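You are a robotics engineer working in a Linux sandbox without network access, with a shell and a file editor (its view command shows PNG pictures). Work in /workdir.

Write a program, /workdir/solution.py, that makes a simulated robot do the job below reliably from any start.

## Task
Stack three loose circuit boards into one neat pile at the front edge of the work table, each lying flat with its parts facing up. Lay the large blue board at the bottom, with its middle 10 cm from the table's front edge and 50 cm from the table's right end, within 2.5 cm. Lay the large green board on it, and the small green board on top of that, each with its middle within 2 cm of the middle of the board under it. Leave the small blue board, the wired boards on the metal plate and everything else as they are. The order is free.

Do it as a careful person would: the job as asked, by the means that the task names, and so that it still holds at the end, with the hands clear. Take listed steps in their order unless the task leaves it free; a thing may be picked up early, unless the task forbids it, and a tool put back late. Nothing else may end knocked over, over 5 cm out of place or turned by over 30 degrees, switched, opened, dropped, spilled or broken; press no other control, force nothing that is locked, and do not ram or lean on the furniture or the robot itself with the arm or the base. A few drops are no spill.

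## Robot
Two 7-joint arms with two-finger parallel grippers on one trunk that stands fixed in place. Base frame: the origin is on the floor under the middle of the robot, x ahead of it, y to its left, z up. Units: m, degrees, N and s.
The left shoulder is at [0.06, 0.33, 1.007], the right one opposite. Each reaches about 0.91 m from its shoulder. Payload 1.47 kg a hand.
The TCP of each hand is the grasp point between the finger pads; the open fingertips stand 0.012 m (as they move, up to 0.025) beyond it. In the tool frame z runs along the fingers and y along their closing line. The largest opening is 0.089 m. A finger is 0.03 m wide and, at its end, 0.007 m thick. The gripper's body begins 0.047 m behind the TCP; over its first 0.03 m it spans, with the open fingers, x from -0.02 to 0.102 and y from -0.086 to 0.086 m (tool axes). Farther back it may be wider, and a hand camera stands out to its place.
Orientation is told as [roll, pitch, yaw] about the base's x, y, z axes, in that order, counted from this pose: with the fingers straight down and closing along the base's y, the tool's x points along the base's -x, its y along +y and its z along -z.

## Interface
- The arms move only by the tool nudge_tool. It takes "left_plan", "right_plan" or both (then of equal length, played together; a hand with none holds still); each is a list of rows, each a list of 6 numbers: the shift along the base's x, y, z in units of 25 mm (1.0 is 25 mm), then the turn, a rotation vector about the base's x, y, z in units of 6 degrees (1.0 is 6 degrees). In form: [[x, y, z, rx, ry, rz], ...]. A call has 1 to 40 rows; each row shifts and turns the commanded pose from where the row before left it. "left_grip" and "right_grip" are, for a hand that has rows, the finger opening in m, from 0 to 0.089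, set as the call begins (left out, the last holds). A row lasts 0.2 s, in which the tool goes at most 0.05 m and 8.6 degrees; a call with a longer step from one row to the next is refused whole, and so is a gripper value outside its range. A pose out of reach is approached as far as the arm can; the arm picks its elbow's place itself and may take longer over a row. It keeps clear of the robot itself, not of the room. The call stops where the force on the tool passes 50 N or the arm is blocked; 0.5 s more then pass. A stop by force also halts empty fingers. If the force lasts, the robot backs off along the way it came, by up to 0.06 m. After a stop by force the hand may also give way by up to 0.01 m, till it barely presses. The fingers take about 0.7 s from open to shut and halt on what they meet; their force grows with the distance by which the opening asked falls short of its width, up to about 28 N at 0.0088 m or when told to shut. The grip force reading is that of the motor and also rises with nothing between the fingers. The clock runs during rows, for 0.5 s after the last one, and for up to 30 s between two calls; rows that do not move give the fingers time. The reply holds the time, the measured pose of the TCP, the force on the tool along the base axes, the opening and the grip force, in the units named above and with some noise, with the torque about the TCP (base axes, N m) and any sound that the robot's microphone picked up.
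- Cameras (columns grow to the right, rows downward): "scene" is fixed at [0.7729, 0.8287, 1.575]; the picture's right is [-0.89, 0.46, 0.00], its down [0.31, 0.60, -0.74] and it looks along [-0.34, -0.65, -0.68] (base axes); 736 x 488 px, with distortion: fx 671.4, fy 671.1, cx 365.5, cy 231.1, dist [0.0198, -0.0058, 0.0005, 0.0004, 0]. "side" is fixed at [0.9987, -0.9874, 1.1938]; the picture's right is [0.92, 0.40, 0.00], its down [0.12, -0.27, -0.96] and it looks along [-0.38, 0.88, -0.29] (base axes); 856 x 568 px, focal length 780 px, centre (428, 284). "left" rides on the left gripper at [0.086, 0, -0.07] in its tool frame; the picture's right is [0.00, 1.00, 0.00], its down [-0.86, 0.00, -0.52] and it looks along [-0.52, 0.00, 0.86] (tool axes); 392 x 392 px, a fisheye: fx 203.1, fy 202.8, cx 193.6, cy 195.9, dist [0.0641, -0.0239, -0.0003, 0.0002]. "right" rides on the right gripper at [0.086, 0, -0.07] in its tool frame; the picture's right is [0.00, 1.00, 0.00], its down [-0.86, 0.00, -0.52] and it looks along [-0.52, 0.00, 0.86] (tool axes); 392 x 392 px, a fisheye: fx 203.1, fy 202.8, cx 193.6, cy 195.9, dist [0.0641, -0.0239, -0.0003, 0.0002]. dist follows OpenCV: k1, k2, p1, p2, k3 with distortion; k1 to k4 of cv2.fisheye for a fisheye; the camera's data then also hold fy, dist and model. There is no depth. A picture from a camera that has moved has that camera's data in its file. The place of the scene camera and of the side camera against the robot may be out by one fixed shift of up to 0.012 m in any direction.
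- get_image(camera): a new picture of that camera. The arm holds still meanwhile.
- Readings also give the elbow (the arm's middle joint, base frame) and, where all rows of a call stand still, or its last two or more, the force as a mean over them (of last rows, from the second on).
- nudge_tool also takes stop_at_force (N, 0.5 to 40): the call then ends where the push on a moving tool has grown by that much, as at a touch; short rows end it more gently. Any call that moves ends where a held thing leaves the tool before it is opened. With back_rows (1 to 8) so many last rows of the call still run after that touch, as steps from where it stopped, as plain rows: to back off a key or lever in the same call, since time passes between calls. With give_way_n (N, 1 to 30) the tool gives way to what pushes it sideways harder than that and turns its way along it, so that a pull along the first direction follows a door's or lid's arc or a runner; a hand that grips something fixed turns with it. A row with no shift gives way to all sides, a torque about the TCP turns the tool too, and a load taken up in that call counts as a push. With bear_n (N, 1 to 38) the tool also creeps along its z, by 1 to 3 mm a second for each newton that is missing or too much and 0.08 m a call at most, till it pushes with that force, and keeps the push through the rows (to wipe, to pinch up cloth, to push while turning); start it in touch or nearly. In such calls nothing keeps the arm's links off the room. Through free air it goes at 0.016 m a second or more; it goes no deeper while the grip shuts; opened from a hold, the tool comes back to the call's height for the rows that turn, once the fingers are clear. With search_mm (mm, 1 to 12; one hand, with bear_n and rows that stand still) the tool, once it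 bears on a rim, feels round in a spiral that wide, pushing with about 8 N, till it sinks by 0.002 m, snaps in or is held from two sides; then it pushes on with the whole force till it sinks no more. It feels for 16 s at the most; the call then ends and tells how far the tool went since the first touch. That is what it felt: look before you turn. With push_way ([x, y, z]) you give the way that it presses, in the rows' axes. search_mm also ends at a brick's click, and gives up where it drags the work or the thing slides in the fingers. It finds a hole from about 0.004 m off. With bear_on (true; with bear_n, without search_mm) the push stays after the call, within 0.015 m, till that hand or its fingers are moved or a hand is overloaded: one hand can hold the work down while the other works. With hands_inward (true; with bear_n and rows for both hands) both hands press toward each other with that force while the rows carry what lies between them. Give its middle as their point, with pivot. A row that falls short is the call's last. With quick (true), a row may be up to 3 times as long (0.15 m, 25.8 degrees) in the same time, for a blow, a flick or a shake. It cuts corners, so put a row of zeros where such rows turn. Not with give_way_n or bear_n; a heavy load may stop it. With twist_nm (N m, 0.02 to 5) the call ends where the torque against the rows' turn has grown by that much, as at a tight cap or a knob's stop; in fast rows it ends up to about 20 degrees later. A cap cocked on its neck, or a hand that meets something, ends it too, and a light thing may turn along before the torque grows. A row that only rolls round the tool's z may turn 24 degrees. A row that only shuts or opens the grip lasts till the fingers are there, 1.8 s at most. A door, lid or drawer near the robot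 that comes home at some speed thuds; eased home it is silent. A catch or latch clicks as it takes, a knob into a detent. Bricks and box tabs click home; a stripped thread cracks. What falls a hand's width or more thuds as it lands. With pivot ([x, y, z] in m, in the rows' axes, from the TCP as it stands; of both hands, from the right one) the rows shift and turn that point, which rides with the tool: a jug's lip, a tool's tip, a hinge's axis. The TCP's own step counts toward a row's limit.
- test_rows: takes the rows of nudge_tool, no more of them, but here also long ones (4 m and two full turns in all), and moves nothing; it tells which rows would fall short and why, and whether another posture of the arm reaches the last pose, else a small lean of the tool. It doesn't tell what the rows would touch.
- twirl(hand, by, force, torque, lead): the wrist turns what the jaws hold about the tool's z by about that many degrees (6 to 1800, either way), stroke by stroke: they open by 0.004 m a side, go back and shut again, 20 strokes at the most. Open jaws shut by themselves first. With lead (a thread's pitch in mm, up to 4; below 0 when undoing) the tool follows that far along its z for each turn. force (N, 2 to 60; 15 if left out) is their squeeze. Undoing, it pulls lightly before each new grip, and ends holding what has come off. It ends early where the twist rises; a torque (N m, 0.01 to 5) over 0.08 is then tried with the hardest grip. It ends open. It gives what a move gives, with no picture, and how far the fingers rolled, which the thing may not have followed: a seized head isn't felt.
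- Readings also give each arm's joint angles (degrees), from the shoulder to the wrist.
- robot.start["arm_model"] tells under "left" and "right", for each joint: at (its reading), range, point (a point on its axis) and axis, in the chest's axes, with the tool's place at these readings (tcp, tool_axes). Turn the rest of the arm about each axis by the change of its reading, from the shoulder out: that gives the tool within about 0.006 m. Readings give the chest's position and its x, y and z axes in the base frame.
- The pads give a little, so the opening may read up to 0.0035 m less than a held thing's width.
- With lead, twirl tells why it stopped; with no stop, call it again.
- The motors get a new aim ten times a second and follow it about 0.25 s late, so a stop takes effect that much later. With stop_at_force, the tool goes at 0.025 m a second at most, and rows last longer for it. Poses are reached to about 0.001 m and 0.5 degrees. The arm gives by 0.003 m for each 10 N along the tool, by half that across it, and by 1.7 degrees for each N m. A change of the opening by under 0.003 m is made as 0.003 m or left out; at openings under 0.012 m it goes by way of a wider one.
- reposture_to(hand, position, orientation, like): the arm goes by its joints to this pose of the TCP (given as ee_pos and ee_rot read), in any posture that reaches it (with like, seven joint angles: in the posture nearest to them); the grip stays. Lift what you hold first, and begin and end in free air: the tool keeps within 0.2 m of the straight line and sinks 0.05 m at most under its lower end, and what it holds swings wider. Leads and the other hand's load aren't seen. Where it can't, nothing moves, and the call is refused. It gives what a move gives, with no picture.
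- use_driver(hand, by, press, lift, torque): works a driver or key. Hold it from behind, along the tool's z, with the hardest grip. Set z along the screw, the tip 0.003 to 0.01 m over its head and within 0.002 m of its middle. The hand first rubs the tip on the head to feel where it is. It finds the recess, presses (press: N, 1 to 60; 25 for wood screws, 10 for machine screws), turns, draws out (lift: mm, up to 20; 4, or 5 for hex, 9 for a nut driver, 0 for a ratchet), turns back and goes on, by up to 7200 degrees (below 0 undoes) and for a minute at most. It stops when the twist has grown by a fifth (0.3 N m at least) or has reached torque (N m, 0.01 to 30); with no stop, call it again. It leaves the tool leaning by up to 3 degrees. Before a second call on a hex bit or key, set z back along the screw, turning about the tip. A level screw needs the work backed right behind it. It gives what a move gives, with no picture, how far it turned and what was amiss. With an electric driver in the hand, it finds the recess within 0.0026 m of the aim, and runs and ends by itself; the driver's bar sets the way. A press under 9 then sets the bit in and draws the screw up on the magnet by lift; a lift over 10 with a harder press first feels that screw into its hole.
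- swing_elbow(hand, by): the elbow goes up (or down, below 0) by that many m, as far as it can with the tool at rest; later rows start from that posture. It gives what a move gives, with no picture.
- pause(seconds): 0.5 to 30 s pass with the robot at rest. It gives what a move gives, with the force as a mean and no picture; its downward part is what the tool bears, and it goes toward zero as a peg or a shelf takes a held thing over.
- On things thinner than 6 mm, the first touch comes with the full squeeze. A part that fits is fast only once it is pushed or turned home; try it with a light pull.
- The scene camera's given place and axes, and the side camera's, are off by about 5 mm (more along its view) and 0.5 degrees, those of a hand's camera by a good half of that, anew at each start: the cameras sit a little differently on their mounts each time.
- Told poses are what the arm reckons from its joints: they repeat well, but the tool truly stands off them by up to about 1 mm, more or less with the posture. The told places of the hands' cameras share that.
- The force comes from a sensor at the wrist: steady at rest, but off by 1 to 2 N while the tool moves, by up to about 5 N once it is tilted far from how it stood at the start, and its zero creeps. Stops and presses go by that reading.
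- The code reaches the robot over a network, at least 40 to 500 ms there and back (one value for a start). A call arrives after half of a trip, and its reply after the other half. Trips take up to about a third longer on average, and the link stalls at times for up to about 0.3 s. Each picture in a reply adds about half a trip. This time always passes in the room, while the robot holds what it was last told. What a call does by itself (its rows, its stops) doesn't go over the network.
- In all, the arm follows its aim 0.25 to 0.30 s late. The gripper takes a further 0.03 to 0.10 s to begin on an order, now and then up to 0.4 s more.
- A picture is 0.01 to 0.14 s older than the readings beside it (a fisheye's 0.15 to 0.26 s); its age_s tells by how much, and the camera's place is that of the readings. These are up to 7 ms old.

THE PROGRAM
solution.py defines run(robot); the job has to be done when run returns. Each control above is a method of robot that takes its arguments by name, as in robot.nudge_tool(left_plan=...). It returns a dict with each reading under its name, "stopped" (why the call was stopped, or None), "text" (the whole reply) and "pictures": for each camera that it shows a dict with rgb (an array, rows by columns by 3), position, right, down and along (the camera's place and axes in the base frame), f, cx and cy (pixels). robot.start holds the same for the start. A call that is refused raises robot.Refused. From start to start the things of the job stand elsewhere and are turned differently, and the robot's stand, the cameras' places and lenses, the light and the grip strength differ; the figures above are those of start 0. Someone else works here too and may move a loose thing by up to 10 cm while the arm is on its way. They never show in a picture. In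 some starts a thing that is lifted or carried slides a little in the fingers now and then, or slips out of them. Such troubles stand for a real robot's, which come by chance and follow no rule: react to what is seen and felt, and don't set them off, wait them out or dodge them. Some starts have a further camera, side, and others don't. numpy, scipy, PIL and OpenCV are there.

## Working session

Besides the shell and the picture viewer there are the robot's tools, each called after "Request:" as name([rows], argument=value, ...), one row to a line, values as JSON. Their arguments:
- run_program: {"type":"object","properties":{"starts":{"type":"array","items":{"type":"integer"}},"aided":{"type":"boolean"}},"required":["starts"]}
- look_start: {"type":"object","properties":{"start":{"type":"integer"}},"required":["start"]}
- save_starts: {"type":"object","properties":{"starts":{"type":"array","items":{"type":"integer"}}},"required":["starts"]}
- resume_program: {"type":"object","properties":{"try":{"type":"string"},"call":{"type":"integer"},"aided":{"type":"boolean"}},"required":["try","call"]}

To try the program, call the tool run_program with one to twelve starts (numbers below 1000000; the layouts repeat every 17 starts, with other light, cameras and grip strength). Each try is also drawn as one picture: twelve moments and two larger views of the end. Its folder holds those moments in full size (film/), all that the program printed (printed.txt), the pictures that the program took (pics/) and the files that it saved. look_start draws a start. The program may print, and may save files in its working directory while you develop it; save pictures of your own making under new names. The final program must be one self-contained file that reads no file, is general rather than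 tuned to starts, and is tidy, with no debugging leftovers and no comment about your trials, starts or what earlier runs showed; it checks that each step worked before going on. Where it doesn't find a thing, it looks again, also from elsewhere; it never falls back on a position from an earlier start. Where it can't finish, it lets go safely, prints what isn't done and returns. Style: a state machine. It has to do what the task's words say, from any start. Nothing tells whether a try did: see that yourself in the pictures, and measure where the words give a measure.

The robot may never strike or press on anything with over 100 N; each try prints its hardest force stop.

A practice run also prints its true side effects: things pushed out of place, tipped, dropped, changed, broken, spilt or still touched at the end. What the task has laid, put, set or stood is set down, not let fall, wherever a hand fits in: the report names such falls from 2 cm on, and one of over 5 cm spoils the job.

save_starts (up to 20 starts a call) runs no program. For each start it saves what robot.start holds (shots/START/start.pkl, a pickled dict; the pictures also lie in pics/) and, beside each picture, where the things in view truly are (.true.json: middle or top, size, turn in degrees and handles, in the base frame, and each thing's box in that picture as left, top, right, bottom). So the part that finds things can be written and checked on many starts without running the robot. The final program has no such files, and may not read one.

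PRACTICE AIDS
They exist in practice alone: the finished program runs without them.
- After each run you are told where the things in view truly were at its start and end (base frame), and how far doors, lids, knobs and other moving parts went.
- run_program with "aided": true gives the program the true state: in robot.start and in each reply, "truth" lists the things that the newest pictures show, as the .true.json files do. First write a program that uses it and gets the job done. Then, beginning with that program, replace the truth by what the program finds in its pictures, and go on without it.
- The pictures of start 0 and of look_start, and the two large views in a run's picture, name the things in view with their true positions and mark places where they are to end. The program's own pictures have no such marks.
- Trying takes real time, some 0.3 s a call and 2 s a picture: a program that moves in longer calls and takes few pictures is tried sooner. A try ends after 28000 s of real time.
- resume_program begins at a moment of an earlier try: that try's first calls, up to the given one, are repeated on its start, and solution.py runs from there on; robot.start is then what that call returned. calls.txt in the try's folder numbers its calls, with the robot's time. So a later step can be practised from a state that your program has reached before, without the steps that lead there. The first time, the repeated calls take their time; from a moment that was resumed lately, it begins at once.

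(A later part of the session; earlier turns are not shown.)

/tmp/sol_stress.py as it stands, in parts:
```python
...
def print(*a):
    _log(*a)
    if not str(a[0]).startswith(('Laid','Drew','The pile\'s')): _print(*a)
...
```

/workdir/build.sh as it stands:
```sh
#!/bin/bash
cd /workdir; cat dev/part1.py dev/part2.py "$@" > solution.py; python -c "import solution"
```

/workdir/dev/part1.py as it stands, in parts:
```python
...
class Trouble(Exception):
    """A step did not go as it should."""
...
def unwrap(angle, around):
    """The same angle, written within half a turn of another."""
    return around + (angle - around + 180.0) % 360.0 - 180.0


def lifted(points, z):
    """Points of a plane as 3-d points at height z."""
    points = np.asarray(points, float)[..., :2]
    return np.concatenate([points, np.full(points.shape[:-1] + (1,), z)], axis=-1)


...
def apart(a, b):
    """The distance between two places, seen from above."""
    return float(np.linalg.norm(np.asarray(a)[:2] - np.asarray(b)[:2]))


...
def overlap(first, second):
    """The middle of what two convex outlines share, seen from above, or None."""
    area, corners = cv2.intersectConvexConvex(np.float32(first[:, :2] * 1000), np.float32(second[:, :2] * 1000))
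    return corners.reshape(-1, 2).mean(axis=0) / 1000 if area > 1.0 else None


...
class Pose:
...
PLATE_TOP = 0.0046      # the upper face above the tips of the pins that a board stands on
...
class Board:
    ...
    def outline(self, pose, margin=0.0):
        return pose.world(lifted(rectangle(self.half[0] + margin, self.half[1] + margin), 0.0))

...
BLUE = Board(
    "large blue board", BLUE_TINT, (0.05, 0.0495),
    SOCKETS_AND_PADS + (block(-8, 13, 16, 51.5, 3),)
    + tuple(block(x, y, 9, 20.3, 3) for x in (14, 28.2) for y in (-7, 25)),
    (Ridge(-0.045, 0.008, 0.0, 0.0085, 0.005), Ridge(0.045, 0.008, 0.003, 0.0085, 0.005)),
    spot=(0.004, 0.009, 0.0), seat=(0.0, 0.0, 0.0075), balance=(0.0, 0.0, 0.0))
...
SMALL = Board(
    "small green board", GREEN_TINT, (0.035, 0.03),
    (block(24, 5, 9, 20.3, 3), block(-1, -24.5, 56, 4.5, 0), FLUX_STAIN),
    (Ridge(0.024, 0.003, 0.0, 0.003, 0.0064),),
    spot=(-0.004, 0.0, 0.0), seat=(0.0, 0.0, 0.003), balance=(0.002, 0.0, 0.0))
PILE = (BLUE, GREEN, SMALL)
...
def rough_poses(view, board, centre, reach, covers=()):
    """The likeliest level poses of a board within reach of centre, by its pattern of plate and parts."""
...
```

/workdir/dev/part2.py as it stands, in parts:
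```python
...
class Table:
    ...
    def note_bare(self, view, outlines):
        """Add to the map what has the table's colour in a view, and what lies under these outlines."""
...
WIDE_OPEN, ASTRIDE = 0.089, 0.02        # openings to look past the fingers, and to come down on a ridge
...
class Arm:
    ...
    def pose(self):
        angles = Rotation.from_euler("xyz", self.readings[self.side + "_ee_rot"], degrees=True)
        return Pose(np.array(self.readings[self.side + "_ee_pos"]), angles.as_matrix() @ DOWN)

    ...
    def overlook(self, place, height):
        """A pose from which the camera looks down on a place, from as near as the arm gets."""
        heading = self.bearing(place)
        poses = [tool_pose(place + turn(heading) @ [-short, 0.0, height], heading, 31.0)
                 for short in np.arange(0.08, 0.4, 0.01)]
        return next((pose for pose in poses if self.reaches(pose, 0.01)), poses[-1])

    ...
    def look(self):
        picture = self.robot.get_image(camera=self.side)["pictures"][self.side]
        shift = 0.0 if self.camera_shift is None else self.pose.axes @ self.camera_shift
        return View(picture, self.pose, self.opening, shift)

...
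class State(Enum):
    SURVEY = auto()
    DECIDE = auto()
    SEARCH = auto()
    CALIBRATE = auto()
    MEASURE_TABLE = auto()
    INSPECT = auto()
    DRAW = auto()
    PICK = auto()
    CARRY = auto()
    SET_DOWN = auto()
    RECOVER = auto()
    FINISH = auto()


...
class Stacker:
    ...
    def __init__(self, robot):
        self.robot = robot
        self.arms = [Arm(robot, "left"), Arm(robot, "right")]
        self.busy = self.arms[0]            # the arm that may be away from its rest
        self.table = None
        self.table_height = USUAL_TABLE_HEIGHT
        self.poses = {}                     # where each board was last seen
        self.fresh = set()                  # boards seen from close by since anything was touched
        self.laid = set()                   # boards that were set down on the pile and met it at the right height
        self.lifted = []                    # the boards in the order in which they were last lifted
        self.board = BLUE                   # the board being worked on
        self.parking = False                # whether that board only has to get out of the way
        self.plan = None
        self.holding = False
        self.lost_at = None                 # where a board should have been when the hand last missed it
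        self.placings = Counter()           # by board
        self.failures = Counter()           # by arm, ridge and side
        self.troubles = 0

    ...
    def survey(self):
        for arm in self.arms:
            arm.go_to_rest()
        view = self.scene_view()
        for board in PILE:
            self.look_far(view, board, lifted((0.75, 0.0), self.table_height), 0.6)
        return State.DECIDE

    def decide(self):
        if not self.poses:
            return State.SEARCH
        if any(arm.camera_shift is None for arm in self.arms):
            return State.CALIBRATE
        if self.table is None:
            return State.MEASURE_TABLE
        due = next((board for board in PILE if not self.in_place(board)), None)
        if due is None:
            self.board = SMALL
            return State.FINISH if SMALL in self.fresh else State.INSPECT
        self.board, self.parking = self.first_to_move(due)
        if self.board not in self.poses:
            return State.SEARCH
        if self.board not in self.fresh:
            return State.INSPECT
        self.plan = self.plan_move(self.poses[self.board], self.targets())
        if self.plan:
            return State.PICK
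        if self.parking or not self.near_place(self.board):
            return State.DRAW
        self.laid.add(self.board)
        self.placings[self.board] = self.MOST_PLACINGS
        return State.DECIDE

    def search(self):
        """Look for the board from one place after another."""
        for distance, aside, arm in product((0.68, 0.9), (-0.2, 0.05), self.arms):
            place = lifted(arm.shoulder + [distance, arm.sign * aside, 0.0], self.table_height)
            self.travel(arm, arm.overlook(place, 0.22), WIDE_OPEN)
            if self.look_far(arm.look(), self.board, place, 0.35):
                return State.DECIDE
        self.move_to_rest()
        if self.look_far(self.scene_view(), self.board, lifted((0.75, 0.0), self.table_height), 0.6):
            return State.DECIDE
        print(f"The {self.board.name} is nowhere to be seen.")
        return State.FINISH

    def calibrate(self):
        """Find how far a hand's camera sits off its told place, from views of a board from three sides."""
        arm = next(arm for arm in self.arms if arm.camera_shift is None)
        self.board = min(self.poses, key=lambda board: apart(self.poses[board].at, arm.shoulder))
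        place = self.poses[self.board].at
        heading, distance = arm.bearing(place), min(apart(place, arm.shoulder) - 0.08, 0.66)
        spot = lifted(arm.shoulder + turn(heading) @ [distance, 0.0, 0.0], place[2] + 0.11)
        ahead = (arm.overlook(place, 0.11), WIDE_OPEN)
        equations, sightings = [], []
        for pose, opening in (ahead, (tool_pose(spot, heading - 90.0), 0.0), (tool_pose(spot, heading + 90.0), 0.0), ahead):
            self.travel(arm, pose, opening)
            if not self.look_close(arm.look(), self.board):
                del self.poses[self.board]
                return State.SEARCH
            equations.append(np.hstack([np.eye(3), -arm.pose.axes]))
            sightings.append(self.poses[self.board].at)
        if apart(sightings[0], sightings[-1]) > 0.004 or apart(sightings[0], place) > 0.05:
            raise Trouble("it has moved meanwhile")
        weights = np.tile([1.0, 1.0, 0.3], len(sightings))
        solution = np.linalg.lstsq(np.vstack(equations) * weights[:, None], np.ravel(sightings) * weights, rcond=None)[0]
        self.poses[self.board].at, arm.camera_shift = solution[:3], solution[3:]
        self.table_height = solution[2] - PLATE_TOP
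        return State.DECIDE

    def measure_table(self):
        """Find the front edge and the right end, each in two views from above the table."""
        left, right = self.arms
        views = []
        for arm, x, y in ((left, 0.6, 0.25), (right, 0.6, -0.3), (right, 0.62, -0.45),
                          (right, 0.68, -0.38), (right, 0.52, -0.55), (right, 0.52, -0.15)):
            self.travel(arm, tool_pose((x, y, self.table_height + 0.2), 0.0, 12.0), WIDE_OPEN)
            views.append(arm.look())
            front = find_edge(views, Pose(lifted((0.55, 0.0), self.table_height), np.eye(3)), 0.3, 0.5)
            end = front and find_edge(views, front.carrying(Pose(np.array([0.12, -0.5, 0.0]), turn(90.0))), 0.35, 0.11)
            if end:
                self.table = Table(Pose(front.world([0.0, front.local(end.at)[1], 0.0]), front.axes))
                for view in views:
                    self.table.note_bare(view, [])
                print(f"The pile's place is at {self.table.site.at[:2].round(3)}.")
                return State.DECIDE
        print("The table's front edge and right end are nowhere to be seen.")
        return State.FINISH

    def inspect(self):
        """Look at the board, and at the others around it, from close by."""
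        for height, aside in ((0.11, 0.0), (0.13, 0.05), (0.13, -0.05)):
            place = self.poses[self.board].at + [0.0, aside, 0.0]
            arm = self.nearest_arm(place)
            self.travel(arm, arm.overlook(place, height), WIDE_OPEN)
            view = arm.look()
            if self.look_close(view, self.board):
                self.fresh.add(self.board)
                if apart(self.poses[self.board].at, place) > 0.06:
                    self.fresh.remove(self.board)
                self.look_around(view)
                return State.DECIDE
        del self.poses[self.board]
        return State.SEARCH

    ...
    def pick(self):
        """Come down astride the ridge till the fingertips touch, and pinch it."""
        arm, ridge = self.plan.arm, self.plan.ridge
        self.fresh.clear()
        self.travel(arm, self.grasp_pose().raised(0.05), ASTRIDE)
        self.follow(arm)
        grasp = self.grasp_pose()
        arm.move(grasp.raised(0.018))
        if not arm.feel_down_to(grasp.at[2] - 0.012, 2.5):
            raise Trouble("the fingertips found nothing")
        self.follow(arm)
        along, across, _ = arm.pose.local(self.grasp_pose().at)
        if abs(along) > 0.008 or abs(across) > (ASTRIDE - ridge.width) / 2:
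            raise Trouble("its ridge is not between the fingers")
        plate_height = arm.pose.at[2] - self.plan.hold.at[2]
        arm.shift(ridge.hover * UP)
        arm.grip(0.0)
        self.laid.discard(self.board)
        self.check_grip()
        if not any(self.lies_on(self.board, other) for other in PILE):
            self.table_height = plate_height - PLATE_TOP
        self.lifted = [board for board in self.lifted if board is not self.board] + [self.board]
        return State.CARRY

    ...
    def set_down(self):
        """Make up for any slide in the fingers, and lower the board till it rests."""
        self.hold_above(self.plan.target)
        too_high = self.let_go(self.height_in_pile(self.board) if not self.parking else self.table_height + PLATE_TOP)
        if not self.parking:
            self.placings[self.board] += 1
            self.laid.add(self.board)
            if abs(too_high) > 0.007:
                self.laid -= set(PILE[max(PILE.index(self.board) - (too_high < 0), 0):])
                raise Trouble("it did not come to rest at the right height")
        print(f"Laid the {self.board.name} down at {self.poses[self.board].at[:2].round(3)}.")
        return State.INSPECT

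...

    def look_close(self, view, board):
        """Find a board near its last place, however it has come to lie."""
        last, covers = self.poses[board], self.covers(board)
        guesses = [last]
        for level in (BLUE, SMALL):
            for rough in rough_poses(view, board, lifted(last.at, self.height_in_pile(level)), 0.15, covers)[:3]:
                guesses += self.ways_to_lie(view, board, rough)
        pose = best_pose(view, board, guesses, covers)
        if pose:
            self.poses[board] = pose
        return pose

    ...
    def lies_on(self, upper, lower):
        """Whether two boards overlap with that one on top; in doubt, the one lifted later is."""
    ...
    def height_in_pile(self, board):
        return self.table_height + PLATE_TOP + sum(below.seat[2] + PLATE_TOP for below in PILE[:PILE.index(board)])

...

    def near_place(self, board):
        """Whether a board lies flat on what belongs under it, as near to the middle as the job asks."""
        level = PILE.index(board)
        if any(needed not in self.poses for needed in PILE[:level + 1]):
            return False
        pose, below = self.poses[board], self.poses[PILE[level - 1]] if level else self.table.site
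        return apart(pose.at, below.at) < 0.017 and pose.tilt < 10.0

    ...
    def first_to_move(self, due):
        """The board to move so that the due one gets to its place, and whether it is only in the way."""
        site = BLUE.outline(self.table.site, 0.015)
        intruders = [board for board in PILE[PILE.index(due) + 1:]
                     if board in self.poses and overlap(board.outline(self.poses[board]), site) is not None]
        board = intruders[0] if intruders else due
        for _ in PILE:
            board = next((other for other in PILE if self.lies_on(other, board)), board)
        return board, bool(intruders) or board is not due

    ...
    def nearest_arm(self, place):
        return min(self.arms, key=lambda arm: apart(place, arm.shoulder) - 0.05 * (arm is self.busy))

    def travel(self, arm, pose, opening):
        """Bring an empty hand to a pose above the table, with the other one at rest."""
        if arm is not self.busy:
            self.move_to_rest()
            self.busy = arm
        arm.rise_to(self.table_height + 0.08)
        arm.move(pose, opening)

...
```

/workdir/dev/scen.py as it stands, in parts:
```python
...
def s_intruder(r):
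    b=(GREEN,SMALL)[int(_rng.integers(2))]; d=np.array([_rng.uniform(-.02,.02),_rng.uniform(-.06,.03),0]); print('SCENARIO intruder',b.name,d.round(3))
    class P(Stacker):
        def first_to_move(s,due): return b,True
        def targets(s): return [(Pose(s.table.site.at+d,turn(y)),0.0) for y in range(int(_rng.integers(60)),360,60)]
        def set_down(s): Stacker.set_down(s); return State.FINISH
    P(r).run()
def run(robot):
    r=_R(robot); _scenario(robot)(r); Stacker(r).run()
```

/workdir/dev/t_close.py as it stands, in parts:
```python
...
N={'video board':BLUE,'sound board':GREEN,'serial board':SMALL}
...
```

```bash
cd /workdir && python - <<'E'
p='dev/part2.py'; s=open(p).read()
def rep(a,b,n=1):
    global s
    assert s.count(a)==n,(a,s.count(a)); s=s.replace(a,b)
rep("""    MEASURE_TABLE = auto()
""","""    MEASURE_TABLE = auto()
    CHECK_SITE = auto()
""")
rep("""        self.lost_at = None  ""","""        self.misfit = None                  # a board of the pile that seems to lie on something unknown
        self.pile_searched = False          # whether the pile was taken apart for a missing board
        self.lost_at = None  """)
rep("""            return State.MEASURE_TABLE
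""","""            return State.MEASURE_TABLE
        if self.misfit and not self.on_site(self.misfit):
            return State.CHECK_SITE
""")
rep('''        """Look for the board from one place after another."""''','''        """Look for the board from one place after another, and last under the pile."""''')
rep("""            return State.DECIDE
        print(f"The {self.board.name} is nowhere to be seen.")
""","""            return State.DECIDE
        if self.laid and not self.pile_searched:
            self.laid, self.misfit, self.pile_searched = set(), BLUE, True
            return State.DECIDE
        print(f"The {self.board.name} is nowhere to be seen.")
""")
rep("""            if not self.look_close(arm.look(), self.board):
""","""            if not self.look_close(arm.look(), self.board, self.poses[self.board].at):
""")
rep("""{self.table.site.at[:2].round(3)}.")
                return State.DECIDE
""","""{self.table.site.at[:2].round(3)}.")
                return State.CHECK_SITE
""")
rep('''    def inspect(self):
''','''    def check_site(self):
        """See from close by which boards lie at the pile's place."""
        place = self.table.site.at
        arm = self.nearest_arm(place)
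        self.travel(arm, arm.overlook(place, 0.13), WIDE_OPEN)
        view = arm.look()
        for board in PILE:
            self.look_close(view, board, place)
        self.table.note_bare(view, [])
        self.misfit = None
        return State.DECIDE

    def inspect(self):
''')
rep("""            if self.look_close(view, self.board):
""","""            if self.look_close(view, self.board, self.poses[self.board].at):
""")
rep("""        plate_height = arm.pose.at[2] - self.plan.hold.at[2]
""","""        ground = arm.pose.at[2] - self.plan.hold.at[2] - PLATE_TOP
""")
rep("""        if not any(self.lies_on(self.board, other) for other in PILE):
            self.table_height = plate_height - PLATE_TOP
""","""        propped = bool(self.lifted) and ground > self.table_height + 0.0035
        if not (propped or any(self.lies_on(self.board, other) for other in PILE)):
            self.table_height = ground
""")
rep("""            if abs(too_high) > 0.007:
                self.laid -= set(PILE[max(PILE.index(self.board) - (too_high < 0), 0):])
                raise Trouble("it did not come to rest at the right height")
""","""            if abs(too_high) > 0.005:
                self.laid -= set(PILE[max(PILE.index(self.board) - (too_high < 0), 0):])
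                self.misfit = self.board
                raise Trouble("it did not come to rest at the right height")
""")
rep('''    def look_close(self, view, board):
        """Find a board near its last place, however it has come to lie."""
        last, covers = self.poses[board], self.covers(board)
        guesses = [last]
        for level in (BLUE, SMALL):
            for rough in rough_poses(view, board, lifted(last.at, self.height_in_pile(level)), 0.15, covers)[:3]:
''','''    def look_close(self, view, board, place):
        """Find a board near a place, however it has come to lie."""
        covers = self.covers(board)
        guesses = [self.poses[board]] if board in self.poses else []
        for level in (BLUE, SMALL):
            for rough in rough_poses(view, board, lifted(place, self.height_in_pile(level)), 0.15, covers)[:3]:
''')
rep('''    def near_place(self, board):
''','''    def on_site(self, board):
        site = BLUE.outline(self.table.site, 0.015)
        return board in self.poses and overlap(board.outline(self.poses[board]), site) is not None

    def near_place(self, board):
''')
rep('''        site = BLUE.outline(self.table.site, 0.015)
        intruders = [board for board in PILE[PILE.index(due) + 1:]
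                     if board in self.poses and overlap(board.outline(self.poses[board]), site) is not None]
''','''        intruders = [board for board in (self.misfit,) + PILE[PILE.index(due) + 1:] if self.on_site(board)]
''')
open(p,'w').write(s)

p='dev/scen.py'; s=open(p).read()
rep("""    P(r).run()
def run""","""    P(r).run()
    st=dict(r.start); st.update({k:v for k,v in r.pause(seconds=0.5).items() if k not in('pictures',)}); r.start=st
def s_late(r):
    sv=Stacker.survey; cs=Stacker.check_site; first={}
    def grab(s):
        x=sv(s); first.update({b:Pose(p.at.copy(),p.axes.copy()) for b,p in s.poses.items()}); return x
    Stacker.survey=grab; s_intruder(r); Stacker.survey=sv; print('SCENARIO late')
    def c(s):
        if 'c' in _done: return cs(s)
        _done.add('c'); s.poses.update(first); return State.DECIDE
    Stacker.check_site=c
def run""")
open(p,'w').write(s)
E
cat dev/t_close.py | head -60
```

```text
import sys,os,glob,pickle,time,collections; sys.path.insert(0,'/workdir'); os.chdir('/workdir')
from solution import *
from multiprocessing import Pool
N={'video board':BLUE,'sound board':GREEN,'serial board':SMALL}
def view(f):
    d=pickle.load(open(f,'rb')); h=os.path.basename(f).split('_')[1]
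    L=d['last']; tool=Pose(np.array(L[h+'_ee_pos']),Rotation.from_euler('xyz',L[h+'_ee_rot'],degrees=True).as_matrix()@DOWN)
    return View(d['pic'],tool,L[h+'_width'],0.0 if d.get('shift') is None else tool.axes@d['shift']),d
def one(f):
    cv2.setNumThreads(1)
    v,D=view(f); n=[k for k in N if N[k].name==D['board']][0]; b=N[n]; t=D['truth'][n]
    tz=t['centre'][2]+(0.0008 if b is SMALL else -0.002)
    S=Stacker.__new__(Stacker); S.poses={x:Pose(*D['poses'][x.name]) for x in PILE if x.name in D['poses']}; S.table_height=D['height']; S.lifted=[b]
    t0=time.process_time(); p=S.look_close(v,b); dt=time.process_time()-t0
    key=n[:3]+(' tilted' if t['tilt']>3 else ' high' if tz>0.77 else ' table')+' '+f.split('_')[-1][:4]
    if p is None: return key,f,None,t['tilt']
    return key,f,[1e3*apart(p.at,t['centre']),1e3*(p.at[2]-tz),p.tilt-t['tilt'],abs(unwrap(p.yaw-t['yaw'],0)),dt],t['tilt']
if __name__=='__main__':
    fs=sorted(sum([glob.glob(f'runs/{p}/p*inspect.pkl')+glob.glob(f'runs/{p}/p*calibrate.pkl') for p in sys.argv[1:]],[]))
    R=collections.defaultdict(list)
    for key,f,r,tt in Pool(os.cpu_count()).map(one,fs):
        if r is None: print('none',f,key,tt); continue
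        R[key].append(r)
        if r[0]>8 or abs(r[1])>11 or abs(r[2])>6 or r[3]>6: print('odd',f,key,tt,np.round(r,1))
    for k in sorted(R):
        a=np.array(R[k]); print('%-16s n%3d xy %.1f %4.1f z %5.1f %4.1f %4.1f dtilt %5.1f %.1f %.1f yaw %.1f time %.1f'%(k,len(a),np.median(a[:,0]),a[:,0].max(),*np.percentile(a[:,1],[0,50,100]),*np.percentile(a[:,2],[0,50,100]),a[:,3].max(),a[:,4].mean()))
```

```bash
cd /workdir && ./build.sh && sed -i 's/S.look_close(v,b)/S.look_close(v,b,S.poses[b].at)/' dev/t_close.py && cat > dev/t_false.py <<'E'
import sys; sys.path.insert(0,'/workdir/dev')
from t_close import *
def one(f):
    cv2.setNumThreads(1)
    v,D=view(f); out=[]
    cur=[x for x in PILE if x.name==D['board']][0]
    for n,b in N.items():
        if b is cur or n not in D['truth']: continue
        t=D['truth'][n]
        S=Stacker.__new__(Stacker); S.poses={x:Pose(*D['poses'][x.name]) for x in PILE if x.name in D['poses']}; S.table_height=D['height']; S.lifted=[x for x in PILE if x in S.poses and S.poses[x].at[2]>.768]
        place=S.poses[cur].at; cov=len(S.covers(b))
        p=S.look_close(v,b,place)
        out.append((f,n,cov,1e3*apart(place,t['centre']),None if p is None else (round(1e3*apart(p.at,t['centre'])),round(unwrap(p.yaw-t['yaw'],0)),round(p.tilt-t['tilt']))))
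    return out
if __name__=='__main__':
    fs=sorted(sum([glob.glob(f'runs/{p}/p*inspect.pkl') for p in sys.argv[1:]],[]))
    C=collections.Counter()
    for o in Pool(os.cpu_count()).map(one,fs):
        for f,n,cov,d,r in o:
            k=(n[:3],'covered' if cov else 'near' if d<130 else 'far','none' if r is None else 'ok' if r[0]<8 and abs(r[1])<8 else 'BAD'); C[k]+=1
            if k[2]=='BAD' or k[1:]==('near','none'): print(f,n,cov,round(d),r)
    for k in sorted(C): print(k,C[k])
E
nproc; time python dev/t_false.py '009*' '011*' '014*' '015*'
```

```text
2
runs/009_start102/p08_left_inspect.pkl serial board 0 322 (15, 1, 1)
runs/009_start102/p12_left_inspect.pkl serial board 0 233 (10, 1, 1)
runs/009_start102/p15_left_inspect.pkl serial board 0 239 (10, 0, 1)
runs/009_start103/p08_left_inspect.pkl serial board 0 339 (16, -2, 0)
runs/009_start103/p14_left_inspect.pkl serial board 0 165 (9, 0, 0)
runs/009_start103/p15_right_inspect.pkl serial board 0 215 (10, -1, 0)
runs/009_start104/p23_right_inspect.pkl serial board 0 223 (10, -1, 0)
runs/009_start105/p08_left_inspect.pkl serial board 0 285 (11, 1, 0)
runs/009_start105/p14_right_inspect.pkl serial board 0 203 (9, 0, 0)
runs/009_start105/p15_right_inspect.pkl serial board 0 206 (8, 1, 1)
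runs/009_start105/p21_right_inspect.pkl serial board 0 204 (8, 0, 0)
runs/009_start107/p08_left_inspect.pkl serial board 0 276 (11, 0, 0)
runs/009_start107/p18_right_inspect.pkl serial board 0 256 (10, 1, 0)
runs/009_start107/p21_right_inspect.pkl serial board 0 254 (10, 0, 0)
runs/009_start109/p17_right_inspect.pkl serial board 0 273 (17, 1, 0)
runs/009_start112/p08_left_inspect.pkl serial board 0 274 (10, 0, 0)
runs/009_start112/p11_left_inspect.pkl serial board 0 275 (10, 0, 0)
runs/009_start112/p12_left_inspect.pkl serial board 0 316 (11, -1, 0)
runs/009_start112/p18_left_inspect.pkl serial board 0 167 (9, 0, 0)
runs/011_start125/p08_left_inspect.pkl serial board 0 273 (15, 2, 0)
runs/011_start126/p08_left_inspect.pkl serial board 0 250 (9, 0, 0)
runs/011_start128/p08_left_inspect.pkl serial board 0 321 (13, 0, 0)
runs/011_start129/p08_left_inspect.pkl serial board 0 275 (10, 0, 0)
runs/011_start129/p11_left_inspect.pkl serial board 0 275 (9, 0, 0)
runs/011_start129/p18_left_inspect.pkl serial board 0 164 (8, 0, 0)
runs/011_start129/p29_left_inspect.pkl serial board 0 160 (8, 0, 0)
runs/011_start129/p34_left_inspect.pkl serial board 0 159 (8, 0, 0)
runs/011_start129/p35_left_inspect.pkl sound board 0 164 (8, -1, 8)
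runs/011_start131/p15_right_inspect.pkl serial board 0 207 (10, 0, 1)
runs/011_start131/p17_right_inspect.pkl serial board 0 208 (12, 0, 0)
runs/011_start131/p18_right_inspect.pkl serial board 0 208 (12, -1, 0)
runs/011_start131/p23_right_inspect.pkl serial board 0 170 (8, -1, 0)
runs/011_start131/p27_right_inspect.pkl serial board 0 170 (9, 0, 0)
runs/011_start131/p32_right_inspect.pkl serial board 0 169 (8, -1, 0)
runs/011_start133/p15_right_inspect.pkl serial board 0 278 (9, 0, 1)
runs/011_start133/p17_right_inspect.pkl serial board 0 288 (8, 0, 1)
runs/014_start126/p12_left_inspect.pkl serial board 0 250 (8, 0, 0)
runs/014_start130/p22_right_inspect.pkl video board 0 297 (8, 0, 0)
runs/014_start130/p30_left_inspect.pkl serial board 0 144 (10, 0, 0)
runs/014_start130/p33_left_inspect.pkl serial board 0 144 (9, -1, 0)
runs/014_start130/p39_left_inspect.pkl serial board 0 144 (10, 0, 0)
runs/014_start130/p44_left_inspect.pkl serial board 0 146 (10, 0, 0)
runs/014_start130/p49_left_inspect.pkl serial board 0 181 (12, 2, 0)
runs/014_start132/p22_right_inspect.pkl serial board 0 256 (9, 0, 0)
runs/014_start134/p19_right_inspect.pkl serial board 0 283 (10, 0, 0)
runs/014_start134/p28_left_inspect.pkl serial board 0 155 (8, 0, 0)
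runs/014_start134/p33_left_inspect.pkl serial board 0 155 (8, 0, 0)
runs/014_start135/p25_left_inspect.pkl serial board 0 152 (8, -1, 0)
runs/014_start135/p26_right_inspect.pkl serial board 0 274 (10, 0, 0)
runs/014_start135/p31_right_inspect.pkl serial board 0 169 (9, 0, 0)
runs/014_start135/p36_right_inspect.pkl serial board 0 151 (9, 0, 0)
runs/014_start135/p41_left_inspect.pkl serial board 0 151 (9, -2, 0)
runs/014_start137/p12_left_inspect.pkl serial board 0 339 (14, -2, 0)
runs/014_start137/p14_left_inspect.pkl serial board 0 340 (14, -1, 0)
runs/014_start137/p24_right_inspect.pkl serial board 0 214 (10, -1, 0)
runs/014_start138/p26_right_inspect.pkl serial board 0 226 (9, -1, 0)
runs/014_start138/p31_right_inspect.pkl serial board 0 155 (8, 0, 0)
runs/014_start138/p36_right_inspect.pkl serial board 0 165 (8, 0, 0)
runs/015_start140/p12_left_inspect.pkl serial board 0 298 (11, -1, 0)
runs/015_start140/p30_right_inspect.pkl serial board 0 179 (10, 2, 0)
runs/015_start140/p37_right_inspect.pkl serial board 0 181 (10, 1, 0)
runs/015_start141/p39_right_inspect.pkl sound board 0 57 None
runs/015_start141/p44_right_inspect.pkl sound board 0 58 None
runs/015_start141/p49_right_inspect.pkl sound board 0 59 None
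runs/015_start142/p19_right_inspect.pkl serial board 0 251 (9, 0, 0)
runs/015_start142/p22_right_inspect.pkl serial board 0 251 (8, 0, 0)
runs/015_start142/p23_right_inspect.pkl serial board 0 184 (8, 0, 0)
runs/015_start142/p34_right_inspect.pkl serial board 0 182 (9, 0, 0)
runs/015_start142/p37_left_inspect.pkl serial board 0 195 (11, -1, 0)
runs/015_start142/p43_right_inspect.pkl serial board 0 185 (8, 0, 0)
runs/015_start142/p49_right_inspect.pkl serial board 0 166 (8, 1, 0)
runs/015_start143/p12_left_inspect.pkl serial board 0 249 (9, -1, 0)
runs/015_start145/p36_left_inspect.pkl sound board 0 52 None
runs/015_start145/p39_right_inspect.pkl sound board 0 49 None
runs/015_start145/p44_left_inspect.pkl sound board 0 52 None
runs/015_start145/p49_left_inspect.pkl sound board 0 52 None
runs/015_start146/p22_right_inspect.pkl serial board 0 203 (8, 0, 0)
runs/015_start149/p37_left_inspect.pkl serial board 0 13 None
runs/015_start149/p42_right_inspect.pkl serial board 0 14 None
runs/015_start149/p54_right_inspect.pkl serial board 0 9 None
runs/015_start149/p59_right_inspect.pkl serial board 0 10 None
runs/015_start150/p50_left_inspect.pkl serial board 0 17 None
runs/015_start150/p64_right_inspect.pkl serial board 0 15 None
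('ser', 'covered', 'ok') 3
('ser', 'far', 'BAD') 68
('ser', 'far', 'none') 49
('ser', 'far', 'ok') 123
('ser', 'near', 'none') 6
('ser', 'near', 'ok') 1
('sou', 'covered', 'ok') 67
('sou', 'far', 'BAD') 1
('sou', 'far', 'none') 61
('sou', 'far', 'ok') 161
('sou', 'near', 'none') 7
('sou', 'near', 'ok') 44
('vid', 'covered', 'none') 276
('vid', 'covered', 'ok') 17
('vid', 'far', 'BAD') 1
('vid', 'far', 'none') 13
('vid', 'far', 'ok') 53
('vid', 'near', 'ok') 1
real	6m29.914s
user	9m36.823s
sys	0m3.798s
```

```bash
cd /workdir && echo '_SCEN=[s_late]' > dev/s_late.py && ./build.sh dev/debug.py dev/scen.py dev/s_late.py
```

```text
(no output)
```

Request:
run_program(starts=[141,145,149,150,151,154], aided=true)

```text
start 141: the program ran to its end; ended at 499 s after 253 calls; force stops 0; side effects: none; picture: runs/016_start141/film.png
truly, at the start (base frame, m): video board middle [0.715, 0.148, 0.767], turned -60.0 degrees; work table middle [0.994, 0.3, 0.38], turned -90.0 degrees; sound board middle [0.673, -0.326, 0.767], turned -58.0 degrees; serial board middle [0.811, -0.11, 0.764], turned -109.0 degrees; debug probe middle [0.828, 0.046, 0.764], turned -90.0 degrees
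truly, at the end (base frame, m): video board middle [0.649, -0.054, 0.767], turned 0.0 degrees; work table middle [0.994, 0.3, 0.38], turned -90.0 degrees; sound board middle [0.65, -0.054, 0.779], turned 0.0 degrees; serial board middle [0.654, -0.055, 0.786], turned -90.0 degrees
truly, parts that move: voltage dial turns from 0 (shut) to 270 (open) degrees: 0 at the start, 0 to 0 on the way, 0 at the end; supply output key slides from 0 (shut) to 2 (open) mm: -0 at the start, -0 to -0 on the way, -0 at the end; supply power key slides from 0 (shut) to 2 (open) mm: -0 at the start, -0 to -0 on the way, -0 at the end
SCENARIO intruder small green board [-0.01  -0.013  0.   ]
DRAW, small green board: it is no longer where it was
Not in place: large blue board, large green board, small green board.
SCENARIO late
SET_DOWN, large blue board: it did not come to rest at the right height
The three boards are stacked.

start 145: the program ran to its end; ended at 430 s after 241 calls; force stops 0; side effects: none; picture: runs/016_start145/film.png
truly, at the start (base frame, m): video board middle [0.689, 0.232, 0.767], turned 86.0 degrees; work table middle [0.994, 0.35, 0.38], turned -90.0 degrees; sound board middle [0.669, -0.264, 0.767], turned 99.0 degrees; serial board middle [0.8, -0.07, 0.764], turned -80.0 degrees
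truly, at the end (base frame, m): video board middle [0.65, -0.002, 0.767], turned 0.0 degrees; work table middle [0.994, 0.35, 0.38], turned -90.0 degrees; sound board middle [0.65, -0.001, 0.779], turned -180.0 degrees; serial board middle [0.648, 0.004, 0.786], turned -91.0 degrees
SCENARIO intruder large green board [-0.014 -0.025  0.   ]
Not in place: large blue board, large green board, small green board.
SCENARIO late
SET_DOWN, large blue board: it did not come to rest at the right height
PICK, large blue board: it is no longer where it was
The three boards are stacked.

start 149: the program ran to its end; ended at 610 s after 347 calls; force stops 0; side effects: none; picture: runs/016_start149/film.png
truly, at the start (base frame, m): video board middle [0.657, 0.208, 0.767], turned -126.0 degrees; work table middle [0.944, 0.35, 0.38], turned -90.0 degrees; sound board middle [0.623, -0.258, 0.767], turned -102.0 degrees; serial board middle [0.761, -0.043, 0.764], turned 1.0 degrees; flux brush middle [0.769, -0.21, 0.766], turned -90.0 degrees; dead logic chip middle [0.797, -0.34, 0.768], turned -89.0 degrees; scrap tray middle [0.795, -0.34, 0.77], turned -90.0 degrees; dead logic chip middle [0.799, -0.36, 0.768], turned -83.0 degrees; debug probe middle [0.778, 0.096, 0.764], turned -90.0 degrees; glass dish middle [0.81, -0.44, 0.772], turned -90.0 degrees; orange jumper wire middle [0.859, 0.251, 0.849]; cream debug wire middle [0.836, 0.181, 0.782]; green debug wire middle [0.84, 0.178, 0.785]; blue debug wire middle [0.839, 0.18, 0.78]; long white jumper wire middle [0.877, 0.282, 0.864]; purple debug wire middle [0.842, 0.178, 0.778]
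truly, at the end (base frame, m): video board middle [0.598, 0.0, 0.767], turned 180.0 degrees; work table middle [0.944, 0.35, 0.38], turned -90.0 degrees; sound board middle [0.599, 0.001, 0.779], turned 178.0 degrees; serial board middle [0.597, 0.007, 0.786], turned -92.0 degrees; flux brush middle [0.757, -0.233, 0.766], turned -70.0 degrees; dead logic chip middle [0.8, -0.361, 0.768], turned -82.0 degrees; scrap tray middle [0.795, -0.341, 0.77], turned -89.0 degrees; dead logic chip middle [0.797, -0.341, 0.768], turned -88.0 degrees; glass dish middle [0.81, -0.44, 0.772], turned -90.0 degrees
truly, parts that move: voltage dial turns from 0 (shut) to 270 (open) degrees: 0 at the start, 0 to 0 on the way, 0 at the end; supply power key slides from 0 (shut) to 2 (open) mm: -0 at the start, -0 to -0 on the way, -0 at the end; supply output key slides from 0 (shut) to 2 (open) mm: -0 at the start, -0 to -0 on the way, -0 at the end
SCENARIO intruder small green board [ 0.011 -0.019  0.   ]
DRAW, small green board: it is no longer where it was
CARRY, small green board: it is not in the fingers
CARRY, small green board: it is not in the fingers
CARRY, small green board: it is not in the fingers
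CARRY, small green board: it is not in the fingers
Not in place: large blue board, large green board, small green board.
SCENARIO late
CARRY, large blue board: it is not in the fingers
SET_DOWN, large blue board: it did not come to rest at the right height
CARRY, large blue board: it is not in the fingers
CARRY, large blue board: it is not in the fingers
CARRY, small green board: it is not in the fingers
The three boards are stacked.

start 150: the program ran to its end; ended at 584 s after 333 calls; force stops 0; side effects: none; picture: runs/016_start150/film.png
truly, at the start (base frame, m): video board middle [0.762, 0.221, 0.767], turned 87.0 degrees; work table middle [1.044, 0.35, 0.38], turned -90.0 degrees; sound board middle [0.768, -0.268, 0.767], turned -93.0 degrees; serial board middle [0.853, -0.003, 0.764], turned 89.0 degrees; flux brush middle [0.868, -0.21, 0.766], turned -90.0 degrees; dead logic chip middle [0.895, -0.32, 0.768], turned -95.0 degrees; scrap tray middle [0.895, -0.34, 0.77], turned -90.0 degrees; dead logic chip middle [0.897, -0.34, 0.768], turned -89.0 degrees
truly, at the end (base frame, m): video board middle [0.7, -0.003, 0.767], turned 0.0 degrees; work table middle [1.044, 0.35, 0.38], turned -90.0 degrees; sound board middle [0.698, -0.002, 0.779], turned 180.0 degrees; serial board middle [0.696, -0.002, 0.786], turned 90.0 degrees
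SCENARIO intruder large green board [-0.01  -0.005  0.   ]
CARRY, large green board: it is not in the fingers
Not in place: large blue board, large green board, small green board.
SCENARIO late
SET_DOWN, large blue board: it did not come to rest at the right height
CARRY, large green board: it is not in the fingers
PICK, large green board: it is no longer where it was
CARRY, large green board: it is not in the fingers
CARRY, large green board: it is not in the fingers
CARRY, large blue board: it is not in the fingers
PICK, large green board: it is no longer where it was
CARRY, small green board: it is not in the fingers
The three boards are stacked.

start 151: the program ran to its end; ended at 586 s after 279 calls; force stops 0; side effects: none; picture: runs/016_start151/film.png
truly, at the start (base frame, m): video board middle [0.658, 0.265, 0.767], turned -122.0 degrees; work table middle [0.944, 0.4, 0.38], turned -90.0 degrees; sound board middle [0.643, -0.2, 0.767], turned 36.0 degrees; serial board middle [0.756, 0.06, 0.764], turned 179.0 degrees; flux brush middle [0.768, -0.16, 0.766], turned -90.0 degrees
truly, at the end (base frame, m): video board middle [0.598, 0.049, 0.767], turned 180.0 degrees; work table middle [0.944, 0.4, 0.38], turned -90.0 degrees; sound board middle [0.598, 0.05, 0.779], turned 0.0 degrees; serial board middle [0.602, 0.05, 0.786], turned -91.0 degrees; dead logic chip middle [0.799, -0.31, 0.768], turned -83.0 degrees; glass dish middle [0.81, -0.39, 0.772], turned -90.0 degrees; scrap tray middle [0.795, -0.29, 0.77], turned -90.0 degrees; dead logic chip middle [0.797, -0.29, 0.768], turned -89.0 degrees; dead logic chip middle [0.795, -0.27, 0.768], turned -95.0 degrees; flux brush middle [0.769, -0.169, 0.766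], turned -90.0 degrees
truly, parts that move: voltage dial turns from 0 (shut) to 270 (open) degrees: 0 at the start, 0 to 0 on the way, 0 at the end
SCENARIO intruder small green board [ 0.019 -0.06   0.   ]
DRAW, small green board: it is no longer where it was
Not in place: large blue board, large green board, small green board.
SCENARIO late
The three boards are stacked.

start 154: the program ran to its end; ended at 601 s after 354 calls; force stops 0; side effects: none; picture: runs/016_start154/film.png
truly, at the start (base frame, m): video board middle [0.756, 0.256, 0.767], turned -87.0 degrees; work table middle [1.044, 0.35, 0.38], turned -90.0 degrees; sound board middle [0.718, -0.24, 0.767], turned 96.0 degrees; serial board middle [0.85, -0.07, 0.764], turned -80.0 degrees; flux brush middle [0.868, -0.21, 0.766], turned -90.0 degrees; dead logic chip middle [0.895, -0.32, 0.768], turned -95.0 degrees; scrap tray middle [0.895, -0.34, 0.77], turned -90.0 degrees; dead logic chip middle [0.897, -0.34, 0.768], turned -89.0 degrees; dead logic chip middle [0.899, -0.36, 0.768], turned -83.0 degrees
truly, at the end (base frame, m): video board middle [0.701, 0.0, 0.767], turned 180.0 degrees; work table middle [1.044, 0.35, 0.38], turned -90.0 degrees; sound board middle [0.702, 0.0, 0.779], turned 180.0 degrees; serial board middle [0.702, 0.003, 0.786], turned 180.0 degrees
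SCENARIO intruder large green board [-0.016 -0.031  0.   ]
CARRY, large green board: it is not in the fingers
Not in place: large blue board, large green board, small green board.
SCENARIO late
CARRY, large blue board: it is not in the fingers
CARRY, large blue board: it is not in the fingers
SET_DOWN, large blue board: it did not come to rest at the right height
CARRY, large blue board: it is not in the fingers
CARRY, large green board: it is not in the fingers
CARRY, small green board: it is not in the fingers
CARRY, small green board: it is not in the fingers
The three boards are stacked.
```

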